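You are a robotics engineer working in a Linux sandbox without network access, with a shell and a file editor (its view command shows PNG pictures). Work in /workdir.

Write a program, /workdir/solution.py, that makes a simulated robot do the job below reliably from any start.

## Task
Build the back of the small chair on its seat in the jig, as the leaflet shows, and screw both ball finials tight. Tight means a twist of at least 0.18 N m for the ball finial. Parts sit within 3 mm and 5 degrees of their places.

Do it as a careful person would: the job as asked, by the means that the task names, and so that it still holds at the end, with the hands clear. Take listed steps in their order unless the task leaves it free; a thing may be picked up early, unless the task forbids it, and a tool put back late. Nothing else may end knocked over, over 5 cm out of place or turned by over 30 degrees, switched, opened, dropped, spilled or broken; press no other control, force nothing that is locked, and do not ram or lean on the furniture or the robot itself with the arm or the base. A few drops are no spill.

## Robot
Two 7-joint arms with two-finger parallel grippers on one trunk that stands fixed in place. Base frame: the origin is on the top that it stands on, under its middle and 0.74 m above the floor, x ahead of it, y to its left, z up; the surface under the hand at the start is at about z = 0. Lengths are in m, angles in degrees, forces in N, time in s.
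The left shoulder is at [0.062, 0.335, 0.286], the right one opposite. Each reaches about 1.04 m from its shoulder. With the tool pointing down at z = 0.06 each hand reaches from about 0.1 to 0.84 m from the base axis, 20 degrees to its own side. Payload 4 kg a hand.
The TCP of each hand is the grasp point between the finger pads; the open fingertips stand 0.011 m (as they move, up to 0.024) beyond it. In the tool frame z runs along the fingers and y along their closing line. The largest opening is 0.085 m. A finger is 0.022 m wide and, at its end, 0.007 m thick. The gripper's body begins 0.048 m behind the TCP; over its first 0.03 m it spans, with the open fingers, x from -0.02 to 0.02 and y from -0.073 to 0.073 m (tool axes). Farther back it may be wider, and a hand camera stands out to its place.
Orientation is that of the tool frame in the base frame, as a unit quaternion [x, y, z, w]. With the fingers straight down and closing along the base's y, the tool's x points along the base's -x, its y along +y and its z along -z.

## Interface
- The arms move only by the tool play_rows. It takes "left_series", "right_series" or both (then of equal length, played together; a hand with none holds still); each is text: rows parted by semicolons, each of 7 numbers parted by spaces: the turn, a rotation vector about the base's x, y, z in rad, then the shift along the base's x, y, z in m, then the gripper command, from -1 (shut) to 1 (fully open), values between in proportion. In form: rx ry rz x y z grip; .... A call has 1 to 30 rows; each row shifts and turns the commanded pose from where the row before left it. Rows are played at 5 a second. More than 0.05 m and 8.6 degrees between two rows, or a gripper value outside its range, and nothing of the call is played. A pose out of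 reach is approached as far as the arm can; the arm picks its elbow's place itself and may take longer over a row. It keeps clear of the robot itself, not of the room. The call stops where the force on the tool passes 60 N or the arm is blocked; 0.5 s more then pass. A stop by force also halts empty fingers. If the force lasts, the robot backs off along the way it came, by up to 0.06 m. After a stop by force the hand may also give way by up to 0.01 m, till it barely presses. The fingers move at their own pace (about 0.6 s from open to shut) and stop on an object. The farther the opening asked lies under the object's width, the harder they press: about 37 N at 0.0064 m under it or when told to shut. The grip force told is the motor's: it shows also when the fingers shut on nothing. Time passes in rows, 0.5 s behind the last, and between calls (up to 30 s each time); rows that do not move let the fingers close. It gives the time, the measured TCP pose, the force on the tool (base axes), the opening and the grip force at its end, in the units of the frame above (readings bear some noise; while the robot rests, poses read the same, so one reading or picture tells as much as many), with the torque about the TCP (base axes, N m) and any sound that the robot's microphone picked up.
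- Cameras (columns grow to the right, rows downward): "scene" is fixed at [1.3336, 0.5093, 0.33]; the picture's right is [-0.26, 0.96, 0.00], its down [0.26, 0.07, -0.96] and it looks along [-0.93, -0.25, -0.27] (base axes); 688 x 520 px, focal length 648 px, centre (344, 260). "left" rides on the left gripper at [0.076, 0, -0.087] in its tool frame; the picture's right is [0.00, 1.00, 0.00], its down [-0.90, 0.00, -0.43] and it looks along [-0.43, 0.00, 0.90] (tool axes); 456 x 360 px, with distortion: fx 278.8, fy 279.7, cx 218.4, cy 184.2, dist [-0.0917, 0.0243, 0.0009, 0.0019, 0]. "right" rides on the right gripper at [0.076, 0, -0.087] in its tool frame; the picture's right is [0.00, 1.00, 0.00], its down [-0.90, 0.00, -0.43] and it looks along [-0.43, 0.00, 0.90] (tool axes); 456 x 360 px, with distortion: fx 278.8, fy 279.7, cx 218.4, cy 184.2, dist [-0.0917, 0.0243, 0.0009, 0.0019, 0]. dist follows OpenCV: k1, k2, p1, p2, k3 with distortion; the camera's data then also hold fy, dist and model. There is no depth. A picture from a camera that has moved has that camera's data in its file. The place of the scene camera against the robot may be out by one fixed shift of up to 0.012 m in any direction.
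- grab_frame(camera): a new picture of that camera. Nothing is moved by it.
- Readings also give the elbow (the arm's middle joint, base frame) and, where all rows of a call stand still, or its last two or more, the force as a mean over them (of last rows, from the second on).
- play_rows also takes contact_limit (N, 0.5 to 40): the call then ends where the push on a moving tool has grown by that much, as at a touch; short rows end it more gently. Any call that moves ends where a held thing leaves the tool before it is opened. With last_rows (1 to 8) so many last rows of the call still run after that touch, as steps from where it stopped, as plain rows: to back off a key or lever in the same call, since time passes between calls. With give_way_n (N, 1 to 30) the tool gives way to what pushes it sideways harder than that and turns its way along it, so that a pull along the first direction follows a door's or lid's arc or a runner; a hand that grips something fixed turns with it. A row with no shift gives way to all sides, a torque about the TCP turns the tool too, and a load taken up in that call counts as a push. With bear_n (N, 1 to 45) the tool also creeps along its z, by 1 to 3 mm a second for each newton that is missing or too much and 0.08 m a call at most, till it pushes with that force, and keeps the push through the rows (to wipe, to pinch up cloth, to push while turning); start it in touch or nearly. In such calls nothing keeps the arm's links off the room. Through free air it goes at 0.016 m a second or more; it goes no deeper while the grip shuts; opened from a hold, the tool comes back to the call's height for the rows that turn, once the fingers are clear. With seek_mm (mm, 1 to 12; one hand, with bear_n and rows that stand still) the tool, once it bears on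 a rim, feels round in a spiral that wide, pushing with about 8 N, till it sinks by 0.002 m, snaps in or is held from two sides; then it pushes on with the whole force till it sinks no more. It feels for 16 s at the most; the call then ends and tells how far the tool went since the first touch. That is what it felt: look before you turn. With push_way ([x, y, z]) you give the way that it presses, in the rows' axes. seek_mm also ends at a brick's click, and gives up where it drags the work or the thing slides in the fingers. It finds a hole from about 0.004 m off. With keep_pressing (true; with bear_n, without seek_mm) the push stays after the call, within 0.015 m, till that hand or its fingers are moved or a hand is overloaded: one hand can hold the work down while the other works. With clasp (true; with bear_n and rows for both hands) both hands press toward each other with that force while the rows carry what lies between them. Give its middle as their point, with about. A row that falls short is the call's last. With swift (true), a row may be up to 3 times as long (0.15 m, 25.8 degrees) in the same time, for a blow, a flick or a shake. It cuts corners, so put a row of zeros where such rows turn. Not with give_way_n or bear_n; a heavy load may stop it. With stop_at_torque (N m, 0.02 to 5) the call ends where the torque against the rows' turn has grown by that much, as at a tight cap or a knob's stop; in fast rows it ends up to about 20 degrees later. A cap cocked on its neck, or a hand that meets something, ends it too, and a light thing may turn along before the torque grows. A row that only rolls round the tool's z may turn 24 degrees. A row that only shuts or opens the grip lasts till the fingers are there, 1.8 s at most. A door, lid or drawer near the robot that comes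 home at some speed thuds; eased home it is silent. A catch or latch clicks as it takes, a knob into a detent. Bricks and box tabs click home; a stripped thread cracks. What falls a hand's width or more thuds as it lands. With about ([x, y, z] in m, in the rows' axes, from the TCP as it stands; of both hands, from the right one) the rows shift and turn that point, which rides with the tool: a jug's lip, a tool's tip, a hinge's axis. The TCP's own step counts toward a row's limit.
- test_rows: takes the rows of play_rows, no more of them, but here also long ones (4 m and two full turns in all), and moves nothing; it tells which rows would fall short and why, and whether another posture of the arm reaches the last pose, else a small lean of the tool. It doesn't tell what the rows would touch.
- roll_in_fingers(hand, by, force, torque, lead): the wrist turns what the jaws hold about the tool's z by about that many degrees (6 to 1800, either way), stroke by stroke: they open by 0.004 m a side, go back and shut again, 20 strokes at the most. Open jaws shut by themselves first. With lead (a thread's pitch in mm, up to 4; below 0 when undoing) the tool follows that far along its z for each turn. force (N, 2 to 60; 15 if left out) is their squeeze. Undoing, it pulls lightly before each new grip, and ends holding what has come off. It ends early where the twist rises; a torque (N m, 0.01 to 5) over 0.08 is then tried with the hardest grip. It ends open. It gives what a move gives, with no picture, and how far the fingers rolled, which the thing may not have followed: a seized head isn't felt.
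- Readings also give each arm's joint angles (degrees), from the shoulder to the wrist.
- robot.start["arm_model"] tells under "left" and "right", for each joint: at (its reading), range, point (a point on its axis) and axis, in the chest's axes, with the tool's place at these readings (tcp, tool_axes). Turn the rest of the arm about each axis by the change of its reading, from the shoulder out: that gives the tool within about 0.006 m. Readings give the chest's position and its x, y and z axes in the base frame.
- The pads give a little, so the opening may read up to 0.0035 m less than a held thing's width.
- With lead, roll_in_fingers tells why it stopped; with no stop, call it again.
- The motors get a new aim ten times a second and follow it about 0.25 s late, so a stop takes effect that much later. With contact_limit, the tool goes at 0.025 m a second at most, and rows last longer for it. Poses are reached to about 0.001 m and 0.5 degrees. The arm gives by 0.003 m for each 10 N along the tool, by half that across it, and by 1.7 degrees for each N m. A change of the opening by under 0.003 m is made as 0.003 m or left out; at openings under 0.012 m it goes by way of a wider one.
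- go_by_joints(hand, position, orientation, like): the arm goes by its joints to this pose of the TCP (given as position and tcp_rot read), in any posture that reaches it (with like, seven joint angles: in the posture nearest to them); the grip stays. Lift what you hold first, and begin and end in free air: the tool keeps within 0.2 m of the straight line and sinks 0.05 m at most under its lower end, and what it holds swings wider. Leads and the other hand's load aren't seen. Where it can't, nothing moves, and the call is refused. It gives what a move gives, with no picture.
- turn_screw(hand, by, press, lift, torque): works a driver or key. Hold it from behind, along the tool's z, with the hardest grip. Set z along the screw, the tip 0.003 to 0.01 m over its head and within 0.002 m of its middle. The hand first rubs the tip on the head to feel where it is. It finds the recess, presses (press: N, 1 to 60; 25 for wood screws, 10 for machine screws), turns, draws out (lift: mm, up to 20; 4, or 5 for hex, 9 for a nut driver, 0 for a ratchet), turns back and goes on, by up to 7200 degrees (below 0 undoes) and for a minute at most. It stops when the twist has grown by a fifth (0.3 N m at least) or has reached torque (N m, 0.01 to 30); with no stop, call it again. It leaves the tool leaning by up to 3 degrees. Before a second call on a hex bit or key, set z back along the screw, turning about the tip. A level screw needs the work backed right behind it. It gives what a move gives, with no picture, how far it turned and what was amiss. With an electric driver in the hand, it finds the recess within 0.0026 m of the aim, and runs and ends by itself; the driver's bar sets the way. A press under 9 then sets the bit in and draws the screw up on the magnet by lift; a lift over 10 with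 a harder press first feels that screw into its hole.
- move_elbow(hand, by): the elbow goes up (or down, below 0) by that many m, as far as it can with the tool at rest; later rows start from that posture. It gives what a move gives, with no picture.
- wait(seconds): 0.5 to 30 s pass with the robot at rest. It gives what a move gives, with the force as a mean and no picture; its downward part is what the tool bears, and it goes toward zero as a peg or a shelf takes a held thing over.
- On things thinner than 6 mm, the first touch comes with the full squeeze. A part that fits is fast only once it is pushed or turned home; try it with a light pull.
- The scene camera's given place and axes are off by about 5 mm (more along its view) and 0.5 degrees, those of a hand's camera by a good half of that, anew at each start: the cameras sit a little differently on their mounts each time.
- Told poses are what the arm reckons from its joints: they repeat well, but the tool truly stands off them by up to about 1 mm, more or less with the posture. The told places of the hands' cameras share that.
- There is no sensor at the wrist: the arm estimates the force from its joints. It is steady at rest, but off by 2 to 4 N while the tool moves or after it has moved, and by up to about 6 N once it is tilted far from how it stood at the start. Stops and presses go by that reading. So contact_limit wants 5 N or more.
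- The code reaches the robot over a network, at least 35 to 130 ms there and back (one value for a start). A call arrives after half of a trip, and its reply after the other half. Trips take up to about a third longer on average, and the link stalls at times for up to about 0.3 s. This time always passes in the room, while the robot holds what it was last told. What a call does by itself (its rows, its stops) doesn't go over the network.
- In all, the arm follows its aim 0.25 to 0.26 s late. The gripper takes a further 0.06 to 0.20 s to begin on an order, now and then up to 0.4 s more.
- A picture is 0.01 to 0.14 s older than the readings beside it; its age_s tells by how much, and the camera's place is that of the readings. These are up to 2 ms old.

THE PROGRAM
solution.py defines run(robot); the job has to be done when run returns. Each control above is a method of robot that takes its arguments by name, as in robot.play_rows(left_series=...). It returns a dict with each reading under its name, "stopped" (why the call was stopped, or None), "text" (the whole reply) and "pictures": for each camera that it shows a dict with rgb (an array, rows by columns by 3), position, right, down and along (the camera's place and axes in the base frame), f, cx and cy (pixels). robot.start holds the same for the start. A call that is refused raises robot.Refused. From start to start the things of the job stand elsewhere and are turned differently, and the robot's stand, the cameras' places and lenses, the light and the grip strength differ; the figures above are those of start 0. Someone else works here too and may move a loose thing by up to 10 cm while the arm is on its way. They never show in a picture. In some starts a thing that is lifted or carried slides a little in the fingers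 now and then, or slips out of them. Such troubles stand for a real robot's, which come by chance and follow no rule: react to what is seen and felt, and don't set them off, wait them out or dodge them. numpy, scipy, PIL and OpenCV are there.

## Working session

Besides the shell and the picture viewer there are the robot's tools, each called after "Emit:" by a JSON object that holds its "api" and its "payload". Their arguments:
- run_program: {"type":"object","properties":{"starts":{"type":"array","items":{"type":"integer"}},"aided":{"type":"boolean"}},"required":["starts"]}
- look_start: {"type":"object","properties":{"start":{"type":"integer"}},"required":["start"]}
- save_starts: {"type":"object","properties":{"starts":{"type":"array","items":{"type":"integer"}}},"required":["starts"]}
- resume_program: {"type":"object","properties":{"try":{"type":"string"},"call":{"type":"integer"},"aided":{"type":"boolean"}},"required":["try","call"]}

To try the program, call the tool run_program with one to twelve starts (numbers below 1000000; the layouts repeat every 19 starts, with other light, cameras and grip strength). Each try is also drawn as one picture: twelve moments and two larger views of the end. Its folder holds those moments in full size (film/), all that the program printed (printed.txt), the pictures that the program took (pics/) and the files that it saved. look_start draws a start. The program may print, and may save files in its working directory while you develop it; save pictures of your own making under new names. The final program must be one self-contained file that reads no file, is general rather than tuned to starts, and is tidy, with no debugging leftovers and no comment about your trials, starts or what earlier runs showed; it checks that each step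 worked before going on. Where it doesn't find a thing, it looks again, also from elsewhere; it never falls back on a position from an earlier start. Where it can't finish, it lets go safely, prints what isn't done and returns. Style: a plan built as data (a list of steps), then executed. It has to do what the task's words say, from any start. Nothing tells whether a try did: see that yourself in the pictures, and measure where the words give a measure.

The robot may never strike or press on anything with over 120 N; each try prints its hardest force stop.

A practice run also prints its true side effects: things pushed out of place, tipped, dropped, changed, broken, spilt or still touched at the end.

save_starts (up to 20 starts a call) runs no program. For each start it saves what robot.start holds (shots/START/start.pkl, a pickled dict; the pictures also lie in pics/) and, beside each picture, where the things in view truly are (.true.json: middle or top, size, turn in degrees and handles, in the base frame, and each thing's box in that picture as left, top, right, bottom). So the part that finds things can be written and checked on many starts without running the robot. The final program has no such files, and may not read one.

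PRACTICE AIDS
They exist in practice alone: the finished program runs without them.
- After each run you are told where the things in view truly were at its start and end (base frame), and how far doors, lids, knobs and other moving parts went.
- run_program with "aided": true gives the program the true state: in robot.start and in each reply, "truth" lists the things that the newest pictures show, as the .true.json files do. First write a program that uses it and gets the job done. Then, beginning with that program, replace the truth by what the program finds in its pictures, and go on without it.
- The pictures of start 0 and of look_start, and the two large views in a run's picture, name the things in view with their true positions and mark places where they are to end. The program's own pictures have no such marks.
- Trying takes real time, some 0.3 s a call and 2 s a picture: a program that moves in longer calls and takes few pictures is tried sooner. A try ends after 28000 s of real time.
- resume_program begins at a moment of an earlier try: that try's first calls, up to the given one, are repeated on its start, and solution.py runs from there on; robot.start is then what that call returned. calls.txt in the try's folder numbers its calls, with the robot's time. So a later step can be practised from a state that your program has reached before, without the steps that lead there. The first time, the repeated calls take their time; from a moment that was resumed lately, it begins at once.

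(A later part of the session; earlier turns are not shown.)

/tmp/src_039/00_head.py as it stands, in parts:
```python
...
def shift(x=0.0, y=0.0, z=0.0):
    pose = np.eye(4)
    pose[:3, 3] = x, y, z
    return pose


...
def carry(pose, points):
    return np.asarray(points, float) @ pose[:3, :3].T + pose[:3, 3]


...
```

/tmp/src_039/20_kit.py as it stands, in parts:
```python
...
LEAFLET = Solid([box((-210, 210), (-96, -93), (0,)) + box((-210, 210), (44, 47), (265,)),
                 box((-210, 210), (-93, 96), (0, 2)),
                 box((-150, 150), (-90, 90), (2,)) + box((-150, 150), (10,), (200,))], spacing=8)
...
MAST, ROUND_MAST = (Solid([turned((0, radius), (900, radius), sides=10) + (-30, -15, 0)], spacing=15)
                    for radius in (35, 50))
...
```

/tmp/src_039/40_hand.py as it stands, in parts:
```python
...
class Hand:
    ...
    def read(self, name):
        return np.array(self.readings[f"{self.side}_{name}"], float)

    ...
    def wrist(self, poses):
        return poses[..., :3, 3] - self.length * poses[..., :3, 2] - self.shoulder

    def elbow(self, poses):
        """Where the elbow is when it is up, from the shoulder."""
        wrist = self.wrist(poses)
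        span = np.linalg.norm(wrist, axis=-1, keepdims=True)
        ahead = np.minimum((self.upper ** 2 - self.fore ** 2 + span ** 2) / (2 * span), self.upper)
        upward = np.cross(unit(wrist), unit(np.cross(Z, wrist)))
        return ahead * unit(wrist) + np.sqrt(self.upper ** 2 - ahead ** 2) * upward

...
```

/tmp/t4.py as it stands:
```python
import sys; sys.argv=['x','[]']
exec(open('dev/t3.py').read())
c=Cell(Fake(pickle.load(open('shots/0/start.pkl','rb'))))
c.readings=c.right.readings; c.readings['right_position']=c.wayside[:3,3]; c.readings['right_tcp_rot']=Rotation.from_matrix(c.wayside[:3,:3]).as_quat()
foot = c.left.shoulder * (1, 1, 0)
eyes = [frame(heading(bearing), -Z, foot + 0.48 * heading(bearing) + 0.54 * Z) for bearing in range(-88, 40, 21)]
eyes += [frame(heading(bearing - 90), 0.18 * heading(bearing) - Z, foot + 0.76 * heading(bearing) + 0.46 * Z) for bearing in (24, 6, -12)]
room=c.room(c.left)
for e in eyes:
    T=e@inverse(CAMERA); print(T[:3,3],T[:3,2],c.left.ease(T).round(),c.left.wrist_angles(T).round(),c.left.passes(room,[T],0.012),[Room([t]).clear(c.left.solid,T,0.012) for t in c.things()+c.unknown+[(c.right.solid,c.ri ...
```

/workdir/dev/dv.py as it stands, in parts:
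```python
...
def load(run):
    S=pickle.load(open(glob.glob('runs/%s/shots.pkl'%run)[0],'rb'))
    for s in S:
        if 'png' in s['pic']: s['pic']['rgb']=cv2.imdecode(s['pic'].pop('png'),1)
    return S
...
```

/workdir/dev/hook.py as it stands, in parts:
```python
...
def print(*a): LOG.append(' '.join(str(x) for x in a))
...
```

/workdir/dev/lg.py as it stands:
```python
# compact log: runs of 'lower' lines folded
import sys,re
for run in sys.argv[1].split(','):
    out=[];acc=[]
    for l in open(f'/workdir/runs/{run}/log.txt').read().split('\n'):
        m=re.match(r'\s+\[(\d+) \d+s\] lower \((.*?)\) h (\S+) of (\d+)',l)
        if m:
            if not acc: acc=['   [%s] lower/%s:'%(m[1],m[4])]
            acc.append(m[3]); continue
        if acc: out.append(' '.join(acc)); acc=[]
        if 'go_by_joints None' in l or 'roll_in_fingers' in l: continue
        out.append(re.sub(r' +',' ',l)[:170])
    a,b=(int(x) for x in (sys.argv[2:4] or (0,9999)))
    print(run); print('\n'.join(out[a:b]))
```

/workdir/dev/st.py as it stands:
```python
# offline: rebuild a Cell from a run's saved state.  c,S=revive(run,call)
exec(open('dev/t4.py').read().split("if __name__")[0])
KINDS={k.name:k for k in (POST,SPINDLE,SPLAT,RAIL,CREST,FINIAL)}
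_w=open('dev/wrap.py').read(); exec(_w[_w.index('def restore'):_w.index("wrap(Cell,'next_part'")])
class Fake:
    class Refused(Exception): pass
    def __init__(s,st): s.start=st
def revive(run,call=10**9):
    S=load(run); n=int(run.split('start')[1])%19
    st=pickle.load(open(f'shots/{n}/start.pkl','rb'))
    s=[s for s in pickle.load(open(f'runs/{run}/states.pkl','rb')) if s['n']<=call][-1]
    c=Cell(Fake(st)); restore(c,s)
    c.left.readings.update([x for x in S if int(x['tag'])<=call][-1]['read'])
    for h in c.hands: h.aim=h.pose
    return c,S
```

```bash
cd /workdir; f(){ python3 dev/lg.py 039_start$1 | grep -B$3 -A$4 -m1 "$2" | cut -c1-$5; echo; }; grep "\[872 1703s\]" runs/039_start134/log.txt | cut -c1-420; f 134 "\[872 1703s" 7 3 140;  f 141 "hardest" 12 2 140; f 138 "nudged spindle" 4 26 110; grep -c "" runs/039_start141/calls.txt; grep -n "hardest" runs/039_start141/* 2>/dev/null| head -3 | cut -c1-200
```

```text
   [872 1703s] follow failed 16 goal [0.15 0.11 0.18] [-0. -0. -1.] miss [ -1.7 -96.9  23.1] 0.1 q [ 48.  37. -50.  95.  31.  62.  -2.] [ 26.  20. -60. 116.  21.  56.   8.] min ease 34 hardest press of base, trunk or arm so far: 65 N | stops so far: 1
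third spindle: the spindle slipped out of the fingers
 [828 1614s] search spindle [('0.89', 588), ('0.89', 585), ('0.89', 587)]
 [840 1652s] confirm spindle True q0.78 n439 err[ 0.2 1.3 -0.3] tilt92/92
FOUND spindle [412 -4 8] up [ 0.51 0.86 -0.03]
third spindle: the fingers met something over the spindle
 [866 1690s] picked spindle tilt 0 cost 0.0 open 34 width 12.0
DROP spindle lane row 7 at [-284 117 73] -> [([-272, 190, 8], 92)]
 [872 1703s] follow failed 16 goal [0.15 0.11 0.18] [-0. -0. -1.] miss [ -1.7 -96.9 23.1] 0.1 q [ 48. 37. -50. 95. 31. 62. -2.] [ 26. 20. -6
third spindle: the spindle slipped out of the fingers
 [890 1725s] search spindle [('0.90', 582), ('0.90', 582), ('0.90', 580)]
 [901 1756s] confirm spindle True q0.90 n429 err[ 0.8 -0.1 -0.3] tilt92/92

 [853 1614s] follow failed 16 goal [0.15 0.11 0.18] [ 0. 0. -1.] miss [ -2.6 -134.6 24.1] 0.1 q [ 64. 30. -22. 96. 13. 57. 59.] [ 56. 16. -2
fourth spindle: the spindle slipped out of the fingers
 [870 1636s] search spindle [('0.89', 549), ('0.89', 550), ('0.88', 549)]
 [879] move_elbow None : [[1.0, 0.0, 0.0], [0.0, 1.0, 0.0], [0.0, 0.0, 1.0]]
 [881 1668s] confirm spindle True q0.90 n440 err[-0. 1.2 -0.3] tilt92/92
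FOUND spindle [-283 225 8] up [ 0.9 0.44 -0.03]
 [891 1689s] picked spindle tilt 13 cost 1.6 open 34 width 11.5
   [900] lower/0: -1.4
 [913 1724s] confirm spindle False q0.56 n427 err[-0.2 1.2 0.4] tilt92/90
 [929 1752s] search spindle [('0.65', 585), ('0.65', 577), ('0.64', 585)]
 [944 1790s] confirm spindle True q0.58 n443 err[-0.2 0.6 -3.1] tilt92/91
FOUND spindle [ 0 -40 42] up [ 1. 0.01 -0.01]
 [954] move_elbow None hardest press of base, trunk or arm so far: 57 N
 [956 1807s] picked spindle tilt 60 cost 5.9 open 34 width 11.5
 [965 1822s] watch q0.69 n262 seen [ 2.3 -2.3 -0.4] 0.4 err[-1.8 2.9 0.1] tilt1/0

fourth spindle: the spindle slipped out of the fingers
 [773 1376s] search spindle [('0.95', 506), ('0.95', 506), ('0.95', 507)]
 [782 1402s] confirm spindle True q0.89 n440 err[-0.2 -0.8 -0.3] tilt92/92
FOUND spindle [-199 -6 8] up [ 0.14 0.99 -0.03]
 [793 1433s] nudged spindle [-199 -6 8] -> [-199 174 8]
 [810 1460s] confirm spindle False q0.12 n442 err[-114.4 131.6 -0.3] tilt92/92
 [824 1475s] search spindle [('0.96', 433), ('0.96', 433), ('0.96', 433)]
 [832] move_elbow None : [[1.0, 0.0, 0.0], [0.0, 1.0, 0.0], [0.0, 0.0, 1.0]]
 [837 1508s] confirm spindle True q0.90 n442 err[-0.6 -1.2 -0.3] tilt92/92
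FOUND spindle [-212 -1 8] up [ 0.09 1. -0.03]
 [844 1523s] nudged spindle [-212 -1 8] -> [-186 -16 8]
 [854 1531s] confirm spindle False q0.21 n334 err[28.4 6.5 -0.3] tilt92/92
 [867 1542s] search spindle [('0.93', 590), ('0.93', 590), ('0.93', 590)]
 [877 1565s] confirm spindle True q0.90 n438 err[-0.5 -0.7 -0.3] tilt92/92
FOUND spindle [-212 0 8] up [ 0.09 1. -0.03]
 [888 1584s] nudged spindle [-212 0 8] -> [-212 30 8]
 [897 1592s] confirm spindle False q0.47 n197 err[-15.7 1.5 -0.3] tilt92/92
 [910 1605s] search spindle [('0.93', 499), ('0.94', 498), ('0.94', 497)]
 [919 1629s] confirm spindle True q0.88 n438 err[-1.2 -0.3 -0.3] tilt92/92
FOUND spindle [-203 18 8] up [ 0.25 0.97 -0.03]
fourth spindle: there is no way to grasp the spindle
 [929] move_elbow None : [[1.0, 0.0, 0.0], [0.0, 1.0, 0.0], [0.0, 0.0, 1.0]]
 [938 1666s] search spindle [('0.94', 542), ('0.94', 541), ('0.94', 539)]
 [949 1694s] confirm spindle True q0.90 n425 err[-0.9 0.2 -0.3] tilt92/92
FOUND spindle [-203 18 8] up [ 0.25 0.97 -0.03]
 [964 1730s] nudged spindle [-203 18 8] -> [-203 198 8]
 [974 1746s] confirm spindle True q0.71 n438 err[-0.5 -1.2 -0.3] tilt92/92
 [981 1764s] picked spindle tilt 13 cost 1.3 open 34 width 11.6
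   [990] lower/0: -1.7
 [1003 1798s] confirm spindle True q0.65 n441 err[-0.3 -1.2 -2.7] tilt92/90
 [1016 1817s] picked spindle tilt 60 cost 5.6 open 34 width 11.6

1635
runs/039_start141/log.txt:145:   [954] move_elbow None hardest press of base, trunk or arm so far: 57 N
runs/039_start141/log.txt:172:   [1078 1992s] follow failed 9 goal [0.37 0.2  0.26] [ 0.  0. -1.] miss [ 73.8 -73.2 -30.7] 0.2 q [ 53.  26.  36.  96. -16.  64. -58.] [ 54.  23.  36.  97. -14.  65. -58
runs/039_start141/log.txt:191:   [1203 2174s] follow failed 25 goal [0.65 0.32 0.13] [ 0.  0. -1.] miss [ -4.   68.6 -37.6] 74.5 q [   8.   54.   30.   74.  -28.   59. -106.] [  8.  51.  28.  72. -24.
```

```bash
cd /workdir; export OMP_NUM_THREADS=1; cat > dev/links.py <<'E'
# how near the arm links came to things at each picture
import sys; RUNS=sys.argv[1:]; sys.argv=['x']
exec(open('dev/st.py').read())
def seg(P,a,b):
    t=np.clip((P-a)@(b-a)/((b-a)@(b-a)),0,1); return np.linalg.norm(P-a-t[:,None]*(b-a),axis=1).min()
for run in RUNS:
    c,S=revive(run); ST=pickle.load(open(f'runs/{run}/states.pkl','rb')); out=[]
    for s in S:
        n=int(s['tag']); st=[x for x in ST if x['n']<=n]
        if not st: continue
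        c.left.readings.update(s['read'])
        things=[('leaf',LEAFLET,c.fixtures[2][1]),('mast',MAST,shift())]+[(p[0],KINDS[p[0]].solid,p[1]) for p in st[-1]['parts'] if p[4]]
        for h in c.hands:
            e=h.read('elbow'); w=h.wrist(h.pose)+h.shoulder; up=h.elbow(h.pose)+h.shoulder
            for nm,so,po in things:
                P=carry(po,so.skin)
                for ln,a,b,a2,b2 in(('upper',h.shoulder,e,h.shoulder,up),('fore',e,w,up,w)):
                    d=seg(P,a,b)
                    if d<0.085: out.append((d,'%d %s %s-%s %.0f (up %.0f) dev %.0f'%(n,h.side[0],ln,nm,d*1000,seg(P,a2,b2)*1000,np.linalg.norm(e-up)*1000)))
    print(run,[o[1] for o in sorted(out)[:4]],flush=True)
E
timeout 550 python3 dev/links.py $(cd runs; ls -d 039_start13[2-9] 039_start14[123] 036_start12[0-35-9] 036_start13*)
```

```text
036_start120 ['107 l fore-mast 64 (up 7) dev 97', '107 l upper-mast 81 (up 5) dev 97']
036_start121 ['103 l upper-mast 25 (up 3) dev 73', '103 l fore-mast 31 (up 5) dev 73', '113 l fore-mast 77 (up 40) dev 89', '114 l fore-mast 77 (up 40) dev 89']
036_start122 ['102 l fore-mast 65 (up 4) dev 94', '540 l upper-leaf 78 (up 87) dev 40', '102 l upper-mast 82 (up 8) dev 94', '381 l upper-leaf 83 (up 85) dev 32']
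036_start123 ['105 l upper-mast 23 (up 4) dev 69', '105 l fore-mast 29 (up 7) dev 69', '693 l upper-leaf 61 (up 91) dev 183', '113 l fore-mast 75 (up 41) dev 79']
036_start125 ['106 l fore-mast 60 (up 5) dev 86', '106 l upper-mast 75 (up 9) dev 86', '493 l upper-leaf 76 (up 78) dev 8', '525 l upper-leaf 83 (up 100) dev 95']
036_start126 ['111 l fore-mast 67 (up 3) dev 95', '111 l upper-mast 83 (up 9) dev 95']
036_start127 ['102 l fore-mast 65 (up 4) dev 94', '102 l upper-mast 82 (up 8) dev 94']
036_start128 ['105 l fore-mast 69 (up 5) dev 102', '482 l fore-finial 73 (up 88) dev 179', '482 l fore-crest rail 83 (up 91) dev 179']
036_start129 ['107 l fore-mast 63 (up 7) dev 93', '107 l upper-mast 79 (up 8) dev 93']
036_start130 ['97 l fore-mast 43 (up 4) dev 75', '97 l upper-mast 45 (up 7) dev 75', '489 l upper-leaf 77 (up 78) dev 24']
036_start131 ['98 l fore-mast 39 (up 5) dev 72', '98 l upper-mast 42 (up 8) dev 72']
039_start132 ['946 l fore-mast 4 (up 5) dev 4', '1024 l fore-mast 6 (up 5) dev 40', '1499 l fore-mast 8 (up 6) dev 36', '297 l fore-mast 63 (up 8) dev 97']
039_start133 ['809 l upper-mast 4 (up 3) dev 39', '1086 l fore-mast 5 (up 4) dev 77', '809 l fore-mast 21 (up 11) dev 39', '192 l fore-mast 35 (up 3) dev 53']
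039_start134 ['1198 l upper-mast 43 (up 151) dev 121', '1198 l fore-mast 43 (up 156) dev 121', '845 l upper-leaf 64 (up 97) dev 103', '236 l fore-mast 64 (up 5) dev 93']
039_start135 ['800 l upper-mast 14 (up 195) dev 201', '800 l fore-mast 14 (up 190) dev 201', '158 l fore-mast 24 (up 6) dev 40', '158 l upper-mast 32 (up 9) dev 40']
039_start136 ['251 l fore-mast 5 (up 10) dev 30', '251 l upper-mast 5 (up 6) dev 30', '953 l fore-mast 7 (up 5) dev 35', '1196 l fore-mast 8 (up 146) dev 173']
039_start137 ['191 l fore-mast 3 (up 5) dev 12', '801 l fore-mast 6 (up 5) dev 38', '191 l upper-mast 6 (up 8) dev 12', '263 l fore-mast 26 (up 100) dev 117']
039_start138 ['214 l upper-mast 7 (up 20) dev 29', '215 l upper-mast 7 (up 20) dev 29', '214 l fore-mast 7 (up 15) dev 29', '215 l fore-mast 7 (up 15) dev 29']
039_start139 ['858 l upper-mast 3 (up 92) dev 107', '211 l fore-mast 5 (up 6) dev 8', '858 l fore-mast 5 (up 91) dev 107', '211 l upper-mast 7 (up 6) dev 8']
039_start141 ['949 l upper-leaf 57 (up 98) dev 165', '192 l fore-mast 60 (up 3) dev 86', '181 l upper-leaf 61 (up 87) dev 154', '182 l upper-leaf 61 (up 87) dev 154']
039_start142 ['113 l upper-mast 21 (up 1) dev 68', '113 l fore-mast 27 (up 5) dev 68', '881 l upper-mast 31 (up 112) dev 88', '881 l fore-mast 32 (up 116) dev 88']
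039_start143 ['672 l upper-mast 7 (up 2) dev 55', '149 l fore-mast 7 (up 5) dev 33', '149 l upper-mast 8 (up 1) dev 33', '672 l fore-mast 8 (up 2) dev 55']
```

```bash
cd /workdir; ls; wc -l src/*; cat src/00_head.py src/10_solid.py src/20_kit.py
```

```text
__pycache__
bench
bench_x
cbench
dev
pics
runs
shots
solution.py
src
start0
  114 src/00_head.py
  113 src/10_solid.py
  131 src/20_kit.py
  193 src/30_sight.py
  285 src/40_hand.py
  174 src/50_find.py
  144 src/60_grasp.py
  637 src/70_cell.py
   45 src/80_plan.py
 1836 total
"""Build the back of the small chair on its seat and screw both ball finials tight.

The left hand does the work. The right hand watches what it holds from the side, and helps to
turn over a rail that has fallen. Only the shapes of the kit are known beforehand: every place is
found by fitting their outlines to the pictures. Lengths are in m, angles in degrees, poses are
4 x 4 matrices in the base frame.
"""
import itertools
import math
from collections import namedtuple
from contextlib import contextmanager, suppress
from functools import lru_cache

import cv2
import numpy as np
from scipy import ndimage
from scipy.spatial import ConvexHull
from scipy.spatial.transform import Rotation

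MM = 0.001
X, Y, Z = np.eye(3)
RANDOM = np.random.default_rng(0)


class Setback(Exception):
    """Something did not go as meant; the step may be tried again."""


class Slip(Setback):
    """A part has left the fingers."""


# ---------------------------------------------------------------------------------- poses

def shift(x=0.0, y=0.0, z=0.0):
    pose = np.eye(4)
    pose[:3, 3] = x, y, z
    return pose


def turn(axis, degrees=None):
    """A turn about an axis; without degrees, the axis is a rotation vector in rad."""
    vector = np.array(axis, float) * (1.0 if degrees is None else math.radians(degrees))
    pose = np.eye(4)
    pose[:3, :3] = cv2.Rodrigues(vector)[0]
    return pose


def frame(x, z, origin):
    """The pose with this z axis, and with its x axis as near to x as can be."""
    z = unit(z)
    y = unit(np.cross(z, x))
    pose = shift(*origin)
    pose[:3, :3] = np.column_stack([np.cross(y, z), y, z])
    return pose


def unit(vectors):
    vectors = np.asarray(vectors, float)
    return vectors / (np.linalg.norm(vectors, axis=-1, keepdims=True) + 1e-12)


def inverse(pose):
    back = np.eye(4)
    back[:3, :3] = pose[:3, :3].T
    back[:3, 3] = -pose[:3, :3].T @ pose[:3, 3]
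    return back


def carry(pose, points):
    return np.asarray(points, float) @ pose[:3, :3].T + pose[:3, 3]


def turn_between(start, end):
    """The rotation vector (base axes, rad) that leads from one pose to another."""
    return Rotation.from_matrix(end[:3, :3] @ start[:3, :3].T).as_rotvec()


def apart(first, second):
    """Distance and angle between two poses."""
    return (np.linalg.norm(first[:3, 3] - second[:3, 3]),
            math.degrees(np.linalg.norm(turn_between(first, second))))


def heading(degrees):
    return np.array([math.cos(math.radians(degrees)), math.sin(math.radians(degrees)), 0.0])


def azimuth(vector):
    return math.degrees(math.atan2(vector[1], vector[0]))


def raised(poses, height):
    poses = np.array(poses)
    poses[..., 2, 3] += height
    return poses


def between(start, end, step=0.04, angle=8.0, windings=0, least=1):
    """Poses on the straight way to end, with so many extra turns about their own z."""
    swing = unit(np.cross(start[:3, 2], end[:3, 2])) * math.acos(np.clip(start[:3, 2] @ end[:3, 2], -1, 1))
    left = inverse(turn(swing) @ start) @ end
    roll = math.atan2(left[1, 0], left[0, 0]) + windings * math.tau
    way = end[:3, 3] - start[:3, 3]
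    count = max(least, math.ceil(np.linalg.norm(way) / step),
                math.ceil(math.degrees(math.hypot(roll, np.linalg.norm(swing))) / angle))
    poses = []
    for share in np.arange(1, count + 1) / count:
        pose = turn(swing * share) @ start @ turn(roll * share * Z)
        pose[:3, 3] = start[:3, 3] + share * way
        poses.append(pose)
    return poses


# --------------------------------------------------------------------------------- shapes

class Solid:
    """A union of convex pieces, each given by its corners in mm, with the rims of its holes.

    Of a creased one, the edges between a lit and a shaded face are looked for, too.
    """

    def __init__(self, pieces, holes=(), spacing=5.0, creased=False):
        self.pieces = [np.asarray(piece, float) * MM for piece in pieces]
        self.spacing = spacing * MM
        planes, edges = [], []
        for corners in self.pieces:
            hull = ConvexHull(corners)
            planes.append(np.unique(hull.equations.round(6), axis=0))
            for face, (triangle, beside) in enumerate(zip(hull.simplices, hull.neighbors)):
                for corner, other in enumerate(beside):
                    normals = hull.equations[[face, other], :3]
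                    if other > face and normals[0] @ normals[1] < 0.9999:
                        edges.append((*corners[np.delete(triangle, corner)], *normals))
        self.planes = np.vstack(planes)
        self.first_plane = np.cumsum([0] + [len(group) for group in planes[:-1]])
        self.corners = np.vstack(self.pieces)
        self.low, self.high = self.corners.min(0), self.corners.max(0)
        self.middle = (self.low + self.high) / 2
        self.edges = self._sample(edges)
        self.rims = self._sample([(rim[i - 1] * MM, rim[i] * MM, facing, facing)
                                  for rim, facing in holes for i in range(len(rim))])
        points, _, first, second = self.edges.swapaxes(0, 1)
        buried = self.within(points + MM * first, 0.1 * MM) | self.within(points + MM * second, 0.1 * MM)
        self.creases = self.edges[creased & ~buried & ((first * second).sum(1) < 0.5)]
        points = np.vstack([self.corners, points])
        cells = np.round(points / (0.7 * self.spacing))
        self.skin = points[np.unique(cells, axis=0, return_index=True)[1]]

    def _sample(self, edges):
        """Rows of (point, direction, the normals of the two faces) along the edges."""
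        rows = []
        for start, end, *normals in edges:
            count = max(1, round(np.linalg.norm(end - start) / self.spacing))
            rows += [(start + (end - start) * (i + 0.5) / count, unit(end - start), *normals)
                     for i in range(count)]
        return np.array(rows, float).reshape(-1, 4, 3)

    def within(self, points, margin):
        """Which of these points lie within margin of the solid."""
        near = ((points > self.low - margin) & (points < self.high + margin)).all(1)
        heights = points[near] @ self.planes[:, :3].T + self.planes[:, 3]
        near[near] = (np.maximum.reduceat(heights, self.first_plane, axis=1) < margin).any(1)
        return near

    def depth(self, eye, rays):
        """How many of its own lengths each ray from the eye runs before it meets the solid."""
        depths = np.full(len(rays), np.inf)
        with np.errstate(divide="ignore", invalid="ignore"):
            slabs = np.sort([(self.low - eye) / rays, (self.high - eye) / rays], axis=0)
            near = slabs[0].max(1) <= slabs[1].min(1)
            slope = rays[near] @ self.planes[:, :3].T
            reach = -(self.planes[:, :3] @ eye + self.planes[:, 3]) / slope
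        enter = np.maximum.reduceat(np.where(slope < 0, reach, -np.inf), self.first_plane, axis=1)
        leave = np.minimum.reduceat(np.where(slope >= 0, reach, np.inf), self.first_plane, axis=1)
        depths[near] = np.where((enter < leave) & (enter > 0), enter, np.inf).min(1)
        return depths


def inside(things, points, margin):
    """Which points lie within margin of any of these things, each a solid with its pose."""
    return np.any([solid.within(carry(inverse(pose), points), margin) for solid, pose in things], axis=0)


class Room:
    """Things to keep clear of."""

    def __init__(self, things):
        self.things = [(solid, inverse(pose), carry(pose, solid.skin)) for solid, pose in things]
        self.lows = np.array([carry(pose, solid.corners).min(0) for solid, pose in things])
        self.highs = np.array([carry(pose, solid.corners).max(0) for solid, pose in things])

    def clear(self, solid, pose, margin):
        corners = carry(pose, solid.corners)
        close = (self.lows < corners.max(0) + margin) & (self.highs > corners.min(0) - margin)
        back = inverse(pose)
        return not any(other.within(carry(into_other @ pose, solid.skin), margin).any()
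                       or solid.within(carry(back, skin), margin).any()
                       for other, into_other, skin in itertools.compress(self.things, close.all(1)))


def box(xs, ys, zs):
    return list(itertools.product(xs, ys, zs))


def ring(radius, z, x=0.0, sides=20):
    angles = (np.arange(sides) + 0.5) * math.tau / sides
    radius *= 2 / (1 + math.cos(math.pi / sides))
    return np.column_stack([x + radius * np.cos(angles), radius * np.sin(angles), np.full(sides, z)])


def turned(*profile, sides=20):
    """A convex piece that is round about z, from (height, radius) pairs."""
    return np.vstack([ring(radius, z, sides=sides) for z, radius in profile])


def board(thickness, *profile):
    """A convex piece of a flat board in the x-z plane, from (height, half width) pairs."""
    return [corner for z, half in profile
            for corner in box((-half, half), (-thickness / 2, thickness / 2), (z,))]


def slot(x, y, length, width, z):
    return np.array([(x + i * length / 2, y + j * width / 2, z)
                     for i, j in ((-1, -1), (1, -1), (1, 1), (-1, 1))])


def hole(diameter, x, z, y=0.0):
    return ring(diameter / 2, z, x, sides=12) + (0, y, 0)


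def place(x, y, z):
    return shift(x * MM, y * MM, z * MM)


def half_turns(count):
    return [turn(Z, 360 * i / count) for i in range(count)]


# A grip: a point on the part's middle line (mm), the closing line, the width there (mm), a cost.
Grip = namedtuple("Grip", "point across width cost")


class Kind:
    """A kind of part. Its z points up in the chair, from its foot; symmetry counts its like turns."""

    def __init__(self, name, solid, symmetry, grips, dark=False):
        self.name, self.solid, self.dark, self.grips = name, solid, dark, [Grip(*grip) for grip in grips]
        self.alike = half_turns(symmetry)
        self.round = symmetry > 4
        self.size = solid.high - solid.low
        self.axis = np.eye(3)[np.argmax(self.size)]
        self.length, self.thickness = self.size.max(), np.sort(self.size)[:2].mean()
        self.ends = solid.middle + np.outer((-0.5, 0.5), self.size * self.axis)
        faces = ConvexHull(solid.corners - solid.middle).equations
        plumb = -faces[:, :3] * faces[:, 3:]
        self.beds = faces[(plumb @ faces[:, :3].T + faces[:, 3]).max(1) < 1e-5, :3]  # the sides it can lie on


POST = Kind("post", Solid([
    box((-7, 7), (-7, 7), (0, 18)),
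    box((-12, 12), (-12, 12), (18, 52)),
    turned((52, 9), (193, 8)), turned((193, 6), (220, 6), (222, 4.5)),
    turned((222, 2.5), (233, 2.5), sides=8)], spacing=3), 4,
    [((0, 0, 38), X, 24, 0)] + [((0, 0, z), across, 17, 2) for z in (75, 110, 150) for across in (X, unit(X + Y))])

SPINDLE = Kind("spindle", Solid([
    turned((0, 3.5), (2, 5), (12, 5)), turned((12, 7.5), (18, 7.5), (23, 6)),
    turned((23, 6), (29, 7), (47, 8.5), (100, 6)), turned((100, 6), (132, 6)),
    turned((132, 4.5), (139, 4.5), (143, 2.5))], spacing=2.5), 24,
    [((0, 0, 116), X, 12, 0), ((0, 0, 85), X, 14, 1.5), ((0, 0, 47), X, 17, 2), ((0, 0, 15), X, 15, 3)])

SPLAT = Kind("splat", Solid([
    board(8, (0, 18.5), (2, 20), (12, 20)), board(8, (12, 24), (16, 24), (25, 15.5)),
    board(8, (25, 15.5), (35, 14)), board(8, (35, 14), (60, 24.5), (78, 28), (97, 24), (110, 13)),
    board(8, (110, 13), (119, 13)), board(8, (119, 13), (127.5, 20), (131, 20)),
    board(8, (131, 15), (139, 15), (143, 12))], spacing=3), 2,
    [((0, 0, 111), Y, 8, 0), ((0, 0, 78), Y, 8, 1), ((0, 0, 78), X, 56, 1),
     ((0, 0, 129), X, 40, 2), ((0, 0, 14), X, 48, 3)], dark=True)

RAIL = Kind("lower rail", Solid(
    [box((-145, 145), (-15, 15), (0, 20))],
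    [(hole(18.8, x, z), facing) for x in (-125, 125) for z, facing in ((20, Z), (0, -Z))]
    + [(hole(10.6, x, 20), Z) for x in (-88, -52, 52, 88)] + [(slot(0, 0, 40.8, 8.8, 20), Z)],
    spacing=4, creased=True), 2,
    [((x, 0, 10), across, width, abs(x) / 30) for x in (0, -35, 35, -70, 70)
     for across, width in ((Y, 30), (Z, 20))])

CREST = Kind("crest rail", Solid(
    [box((-148, 148), (-11, 11), (0, 30)),
     [(x, y, 46 - 16 * (x / 98) ** 2) for x in range(-98, 99, 14) for y in (-11, 11)]],
    [(hole(12.8, x, z), facing) for x in (-125, 125) for z, facing in ((30, Z), (0, -Z))],
    spacing=4, creased=True), 2,
    [((x, 0, 24), Y, 22, abs(x) / 30) for x in (0, -35, 35, -70, 70)] + [((0, 0, 23), Z, 46, 0)])

FINIAL = Kind("finial", Solid([
    turned((0, 10), (5, 10), (8, 7.3)), turned((8, 7.3), (14, 7.3)),
    turned(*[(24 - 13.6 * math.cos(a), 13.6 * math.sin(a)) for a in np.linspace(0.55, 2.95, 9)])],
    spacing=2), 24,
    [((0, 0, 24), X, 27, 0), ((0, 0, 19), Z, 37.5, 6)], dark=True)

# The jig with the seat in it. Its x runs along the chair's back, its y from the front to the back.
SEAT_TOP = 37
SEAT = [(side * x, y, z) for side in (-1, 1) for z in (12, SEAT_TOP) for x, y in
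        [(146, 120), (150, 116)]
        + [(90 + 60 * math.cos(a), -60 - 60 * math.sin(a)) for a in np.linspace(0, math.pi / 2, 7)]]
SEAT_FACE = Solid([[(x, y, SEAT_TOP + (z - SEAT_TOP) / 100) for x, y, z in SEAT]], spacing=1000)
MORTISES = [(slot(x, 95, 14.6, 14.6, SEAT_TOP), Z) for x in (-125, 125)]
JIG = Solid([box((-175, 175), (-145, 145), (0, 12)), SEAT]
            + [box((side * 150.5, side * 170.5), (-60, 100), (12, 24)) for side in (-1, 1)]
            + [box((-80, 80), (side * 120.5, side * 140.5), (12, 24)) for side in (-1, 1)],
            MORTISES, spacing=6)

LIGHT, DARK = [JIG, *(kind.solid for kind in (POST, SPINDLE, RAIL, CREST))], [SPLAT.solid, FINIAL.solid]

RACK = Solid([box((-90, 90), (-95, 95), (0, 24))], spacing=4)
RACK_HOLES = ([(POST, place(x, 65, 6)) for x in (-35, 35)]
              + [(SPINDLE, place(x, 0, 12)) for x in (-66, -22, 22, 66)] + [(SPLAT, place(0, -70, 12))])

LEAFLET = Solid([box((-210, 210), (-96, -93), (0,)) + box((-210, 210), (44, 47), (265,)),
                 box((-210, 210), (-93, 96), (0, 2)),
                 box((-150, 150), (-90, 90), (2,)) + box((-150, 150), (10,), (200,))], spacing=8)
TABLE = Solid([box((-2000, 2000), (-2000, 2000), (-50, 0))], spacing=4000)
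COLUMN = Solid([turned((0, 48), (350, 48), sides=10)], spacing=15)  # the foot of an arm
MAST, ROUND_MAST = (Solid([turned((0, radius), (900, radius), sides=10) + (-30, -15, 0)], spacing=15)
                    for radius in (35, 50))
UNKNOWN = Solid([box((-2000, 2000), (-2000, 2000), (0, 270))], spacing=4000)  # before the first look


# Points on the edges of the open pads in the tool frame, and the ways from their dark to their bright sides.
PAD_EDGES = np.hstack([np.array([np.linspace(start, end, 14)[1:-1] * MM, [way] * 12]) * (1, side, 1)
                       for side in (-1, 1) for start, end, way in (
                           ((10.7, 43.9, 11), (10.7, 43.9, -25.9), Y), ((10.7, 43.9, -25.9), (10.7, 48.9, -25.9), Z),
                           ((10.7, 42.6, 11), (-10.7, 42.6, 11), Z), ((-10.7, 42.6, 11), (-10.7, 42.6, -18), -X))])


def fingertip(width):
    """How far the fingertips stand beyond the TCP at this opening, both in mm."""
    return 24 - 13 * (max(width - 20, 0) / 65) ** 2


@lru_cache(maxsize=None)
def gripper(width):
    """A hand up to its wrist in the tool frame, at this opening in mm."""
    half, tip = width / 2, fingertip(width)
    finger = [box((-11, 11), (half, half + 7), (tip - 37, tip)),
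              box((-13.5, 13.5), (half + 4, half + 12), (tip - 37, tip - 6))
              + box((-13.5, 13.5), (half + 22,), (tip - 32,)),
              box((-20, 20), (half + 4, half + 30), (tip - 39,))
              + box((-20, 20), (8,), (-55,)) + box((-20, 20), (8, 62 + width / 8), (-70, -92))]
    pieces = [np.multiply(piece, (1, side, 1)) for piece in finger for side in (-1, 1)]
    return Solid(pieces + [box((-20, 20), (-30, 30), (-48,)) + box((-36, 36), (-38, 38), (-95,)),
                           box((-54, 0), (-19, 19), (-120, -80)),
                           box((30, 98), (-23, 23), (-118, -78)),
                           box((0, 84), (-46, 46), (-170, -133)),
                           turned((-355, 48), (-135, 48), (-100, 40), sides=10)], spacing=7)
```

```bash
cd /workdir; cat src/40_hand.py
```

```text
# ---------------------------------------------------------------------------------- hands

OPEN = 85
SAG = 0.03  # how far a part may slide down in the fingers without touching anything on its way
PITCH = 1.0  # of the studs' thread, in mm
FIRM, PROOF = 0.3, 0.2  # the twist that a finial is given, and the one that it is then tried with, in N m


class Hand:
    """An arm with its gripper and its camera. Openings are in mm."""

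    def __init__(self, robot, readings, side):
        self.robot, self.readings, self.side = robot, readings, side
        model = robot.start["arm_model"][side]
        _, shoulder, _, elbow, _, wrist, _ = np.array(model["point"])
        self.shoulder = shoulder + robot.start["chest position"]
        self.upper, self.fore, self.length = np.linalg.norm(
            np.diff([shoulder, elbow, wrist, model["tcp"]], axis=0), axis=1)
        self.stretch = self.upper + self.fore - 0.008
        self.senses = np.sign([model["axis"][0][2], np.dot(model["axis"][6], model["tool_axes"][2])])
        self.aim, self.opening = self.pose, OPEN
        self.mount = Mount()
        self.load = None

    def read(self, name):
        return np.array(self.readings[f"{self.side}_{name}"], float)

    @property
    def pose(self):
        return shift(*self.read("position")) @ turn(Rotation.from_quat(self.read("tcp_rot")).as_rotvec())

    @property
    def width(self):
        return float(self.read("width")) / MM

    @property
    def solid(self):
        return gripper(round(self.width))

    def wrist(self, poses):
        return poses[..., :3, 3] - self.length * poses[..., :3, 2] - self.shoulder

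    def elbow(self, poses):
        """Where the elbow is when it is up, from the shoulder."""
        wrist = self.wrist(poses)
        span = np.linalg.norm(wrist, axis=-1, keepdims=True)
        ahead = np.minimum((self.upper ** 2 - self.fore ** 2 + span ** 2) / (2 * span), self.upper)
        upward = np.cross(unit(wrist), unit(np.cross(Z, wrist)))
        return ahead * unit(wrist) + np.sqrt(self.upper ** 2 - ahead ** 2) * upward

    def wrist_angles(self, poses):
        """With the elbow up: how far the forearm is rolled, the wrist bent and the tool twisted."""
        wrist = self.wrist(poses)
        side, elbow = unit(np.cross(Z, wrist)), self.elbow(poses)
        forearm = unit(wrist - elbow)
        hinge = unit(np.cross(forearm, poses[..., :3, 2]))
        return np.degrees([np.arccos(np.clip((hinge * side).sum(-1), -1, 1)),
                           np.arccos(np.clip((forearm * poses[..., :3, 2]).sum(-1), -1, 1)),
                           np.arctan2(-(hinge * poses[..., :3, 0]).sum(-1), -(hinge * poses[..., :3, 1]).sum(-1))])

    def ease(self, poses, twist_limit=168):
        """How far inside its limits the arm is at these poses, in degrees or mm; below 0 out of reach."""
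        wrist = self.wrist(poses)
        span, out = np.linalg.norm(wrist, axis=-1), np.linalg.norm(wrist[..., :2], axis=-1)
        roll, bend, twist = self.wrist_angles(poses)
        bearing = np.degrees(np.arctan2(wrist[..., 1], wrist[..., 0]))
        return np.min([(self.stretch - span) / MM, (span - 0.26) / MM, (out - 0.14) / MM, 132 - np.abs(bearing),
                       130 - roll, 110 - bend, bend - 12, twist_limit - np.abs(twist)], axis=0)

    def lifted(self, pose, level):
        """The pose raised toward this height, as far as the arm reaches."""
        heights = np.linspace(0, max(level - pose[2, 3], 0), 40)
        return raised(pose, heights[self.ease(raised([pose] * 40, heights), 180) >= 0].max(initial=0))

    def aloft(self, pose, level):
        """The pose raised to this height, with the tool more upright if the arm doesn't get there otherwise."""
        for share in (0, 0.2, 0.4):
            righted = turn(np.cross(pose[:3, 2], -Z) * share) @ pose
            righted[:3, 3] = pose[:3, 3]
            righted = self.lifted(righted, level)
            if righted[2, 3] > level - 0.01:
                return righted
        return self.lifted(pose, level)

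    def unwound(self, path):
        """Whether the last joint stays in its range on this way."""
        twists = np.degrees(np.unwrap(np.radians(self.wrist_angles(np.array([self.aim, *path]))[2])))
        twists += 360 * round((self.senses[1] * self.read("joint angles")[6] - twists[0]) / 360)
        return np.abs(twists).max() < max(174, abs(twists[0]) + 5) and abs(twists[-1]) < 180

    def series(self, poses):
        rows = [(*turn_between(start, end), *(end - start)[:3, 3], 2 * self.opening / OPEN - 1)
                for start, end in zip([self.aim, *poses], poses)]
        return {f"{self.side}_series": "; ".join(" ".join(f"{v:.6f}" for v in row) for row in rows)}

    def reaches(self, path):
        sparse = path[::-math.ceil(len(path) / 30)][::-1]
        return f"{self.side} hand would fall short" not in self.robot.test_rows(**self.series(sparse))

    def call(self, control, **arguments):
        reply = getattr(self.robot, control)(**arguments)
        self.readings.update(reply)
        return reply

    def agree(self):
        """Bring the reckoned aim as near to the measured pose as the arm follows it."""
        pose = self.pose
        aim = turn(np.clip(turn_between(pose, self.aim), -0.007, 0.007)) @ pose
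        aim[:3, 3] = np.clip(self.aim[:3, 3], pose[:3, 3] - 0.8 * MM, pose[:3, 3] + 0.8 * MM)
        self.aim = aim

    def play(self, poses, **options):
        """Go through these poses, one a row. Tells why the robot stopped, if it did."""
        stopped = None
        for first in range(0, len(poses), 30):
            stopped = self.call("play_rows", **self.series(poses[first:first + 30]), **options)["stopped"]
            self.aim = poses[first:first + 30][-1]
            if stopped:
                break
        self.agree()
        if self.load and self.width < 3:
            name = self.load.kind.name
            self.load.lose()
            self.jaws(12)
            raise Slip(f"the {name} slipped out of the fingers")
        return stopped

    def follow(self, path):
        """Go along a path. Long turns are made in stages, so that the elbow can't swing out far unnoticed."""
        turning = sum(apart(*row)[1] for row in zip(path, path[1:]))
        for stage in np.array_split(path, 1 + int(turning / 80)):
            if np.linalg.norm(self.read("elbow") - self.shoulder - self.elbow(self.pose)) > 0.16:
                self.call("move_elbow", hand=self.side, by=0.3)
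            stopped = self.play(stage)
            if stopped:
                break
        if not stopped and 2.5 * MM < apart(self.pose, path[-1])[0] < 15 * MM:
            stopped = self.play(between(self.aim, path[-1]))
        distance, angle = apart(self.pose, path[-1])
        if stopped or distance > 5 * MM or angle > 3:
            raise Setback(f"the {self.side} hand did not arrive: {stopped or 'out of reach'}")

    def move(self, goal, step=0.04):
        self.follow(between(self.aim, goal, step))

    def feel(self, goal, force, step=0.005):
        """Go gently toward the goal. Tells whether something was met on the way."""
        return bool(self.play(between(self.aim, goal, step), contact_limit=force))

    def seek(self):
        """Feel round on a rim till the load sinks into its hole, and push it home."""
        self.call("play_rows", **self.series([self.aim] * 2), bear_n=10, seek_mm=5, push_way=[0, 0, -1])
        self.aim = self.pose

    def settle(self, goal, point):
        """Work off what is left of the miss at a point of the tool; the arm takes whole mm."""
        for attempt in range(4):
            spin = turn_between(self.pose, goal)
            spin *= (np.abs(spin) > 0.006) * (attempt == 0)
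            miss = carry(goal, point) - carry(self.pose, point)
            step = np.round(miss / (1.15 * MM)) * MM * (not spin.any())
            if not (spin.any() or step.any()):
                break
            aim = turn(spin) @ self.aim
            aim[:3, 3] = self.aim[:3, 3] + step
            self.play(between(self.aim, aim))

    def jaws(self, opening):
        if opening != self.opening:
            self.opening = opening
            self.call("play_rows", **self.series([self.aim]))

    def screw(self):
        """Roll what stands between the fingers tight. Tells whether it then bears the proof twist."""
        for _ in range(5):
            reply = self.call("roll_in_fingers", hand=self.side, by=1800, force=15, lead=PITCH, torque=FIRM)
            self.aim = self.pose
            if reply["stopped"]:
                break
        self.jaws(0)
        return bool(self.play(between(self.aim, self.aim @ turn(Z, 24), angle=1.5), stop_at_torque=PROOF))

    def passes(self, room, poses, margin, sag=0.0):
        """Whether the hand, and its load even if that has slid down by sag, stay clear of the room."""
        return all(room.clear(self.solid, pose, margin) and (not self.load or not sag or all(
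            room.clear(self.load.kind.solid, raised(pose @ self.load.local, -drop), margin)
            for drop in (0, sag))) for pose in poses)

    def sweep(self, start, end, windings, curved):
        """Poses on the way from one to the other, straight or in an arc round the shoulder."""
        def swing(degrees):
            return shift(*self.shoulder) @ turn(Z, degrees) @ shift(*-self.shoulder)

        arc = curved * (azimuth(end[:3, 3] - self.shoulder) - azimuth(start[:3, 3] - self.shoulder))
        poses = between(start, swing(-arc) @ end, 0.02, 4.0, windings, 1 + int(abs(arc) / 2))
        return [swing(arc * (i + 1) / len(poses)) @ pose for i, pose in enumerate(poses)]

    def sunk(self, track, room, start, end):
        """A track let down as far as is safe between these heights of its ends, so that a slip is no long fall."""
        def low(pose):
            lower = (raised(pose, -drop) for drop in np.arange(0.015, pose[2, 3] - min(start, end), 0.015))
            return [pose, *itertools.takewhile(lambda each: self.ease(each, 180) > 0
                                               and self.passes(room, [each], 12 * MM, SAG), lower)][-1][2, 3]

        needs = ndimage.maximum_filter1d([start, *map(low, track), end], 3)[1:-1]
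        heights = np.minimum(np.maximum.accumulate(needs), np.maximum.accumulate(needs[::-1])[::-1])
        return [raised(pose, min(height - pose[2, 3], 0)) for pose, height in zip(track, heights)]

    def ways(self, goal, room, leave, come):
        """Free ways to the goal, the lowest first: up, across and down, with these shifts at the corners."""
        start, step = self.aim, 0.024 if self.load else 0.048
        for level in np.arange(min(start[2, 3], goal[2, 3]), 0.6, 0.03):
            up, down = self.lifted(start, level), self.lifted(goal, level)
            first = between(up, self.aloft(leave @ up, level), 0.02)
            last = between(down, self.aloft(come @ down, level), 0.02)[::-1]
            if not (self.passes(room, [last[0], first[-1]], 12 * MM, SAG)
                    and self.passes(room, [*last, *first], 5 * MM, SAG)):
                continue
            for curved, windings in itertools.product((not self.load, bool(self.load)), (0, 1, -1)):
                across = self.sweep(first[-1], last[0], windings, curved)
                if not self.unwound(across) or not (curved or self.ease(np.array(across), 180).min() > 0):
                    continue
                across = [self.lifted(pose, level) for pose in across]
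                if self.passes(room, across, 12 * MM, SAG):
                    track = [up, first[-1], *across[1:-1:2], last[0], down]
                    if self.load:
                        track = self.sunk([up, *first, *across, *last, down], room, start[2, 3], goal[2, 3])
                    stops = [start, *track, goal]
                    yield [pose for leg in zip(stops, stops[1:]) if max(apart(*leg)) > 1e-4
                           for pose in between(*leg, step, 8.4)]
                    break

    def go(self, goal, room, doglegs=False):
        """Take the first free way that the arm can follow. Tells whether there was one."""
        distance, angle = apart(self.pose, goal)
        if distance < 2 * MM and angle < 1:
            return True
        ways = itertools.islice(self.ways(goal, room, shift(), shift()), 3)
        if doglegs:
            legs = [shift(*0.12 * heading(bearing)) for bearing in range(0, 360, 30)]
            ways = (way for ends in [(shift(), leg) for leg in legs] + [(leg, shift()) for leg in legs]
                    for way in itertools.islice(self.ways(goal, room, *ends), 1))
        way = next(filter(self.reaches, ways), None)
        if way:
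            self.follow(way)
        return bool(way)

    def home(self, bearing):
        return shift(*self.shoulder[:2], 0.44) @ turn(Z, bearing) @ shift(0.38) @ turn(X, 180)

    def unwind(self, room):
        """Go up high, and there by the joints to the posture with the elbow up."""
        bearing = np.clip(azimuth(self.wrist(self.aim)), -55, 55)
        home = self.home(bearing)
        if not self.go(home, room):
            self.play(between(self.aim, self.lifted(self.aim, 0.44)))
        with suppress(self.robot.Refused):
            self.call("go_by_joints", hand=self.side, position=home[:3, 3].tolist(),
                      orientation=Rotation.from_matrix(home[:3, :3]).as_quat().tolist(),
                      like=[float(self.senses[0] * bearing), 10, 0, 70, 0, 100, 0])
            self.aim = home
            self.agree()

    def viewpoints(self, points, distance, room, things, earlier, whim):
        """Poses from which the camera sees these points, and not as the earlier views did; the best first.

        whim lets chance have a say, so that a repeated look comes from elsewhere.
        """
        middle, options = points.mean(0), []
        sight = unit((-0.26, 0, 0.97))
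        for bearing, tilt, farther in itertools.product(range(0, 360, 30), (35, 20, 0, -20, -45), (0, 0.07, 0.15)):
            pose = turn(Z, bearing) @ turn(Y, 180 - tilt)
            pose[:3, 3] = middle - pose[:3, :3] @ (CAMERA[:3, 3] + (distance + farther) * sight)
            if self.ease(pose) < 8 or abs(azimuth(self.wrist(pose))) > 82 or not self.passes(room, [pose], 25 * MM):
                continue
            eye = pose @ CAMERA
            seen = carry(inverse(eye), points)
            across, down = (seen[:, :2] / seen[:, 2:]).T
            shown = (abs(across) < 0.72) & (down > -0.6) & ((down < 0.14) | (abs(across) < 0.25))
            shown &= ~covered(eye[:3, 3], points, things)
            fresh = min([np.linalg.norm(unit(middle - eye[:3, 3]) - unit(middle - view.pose[:3, 3]))
                         for view in earlier] + [0.9])
            effort = apart(self.aim, pose)[1] / 900 + abs(tilt) / 400 + 4 * farther
            options.append((2 * shown.mean() + fresh - effort + whim * RANDOM.random(), pose))
        return [pose for _, pose in sorted(options, key=lambda option: -option[0])]
```

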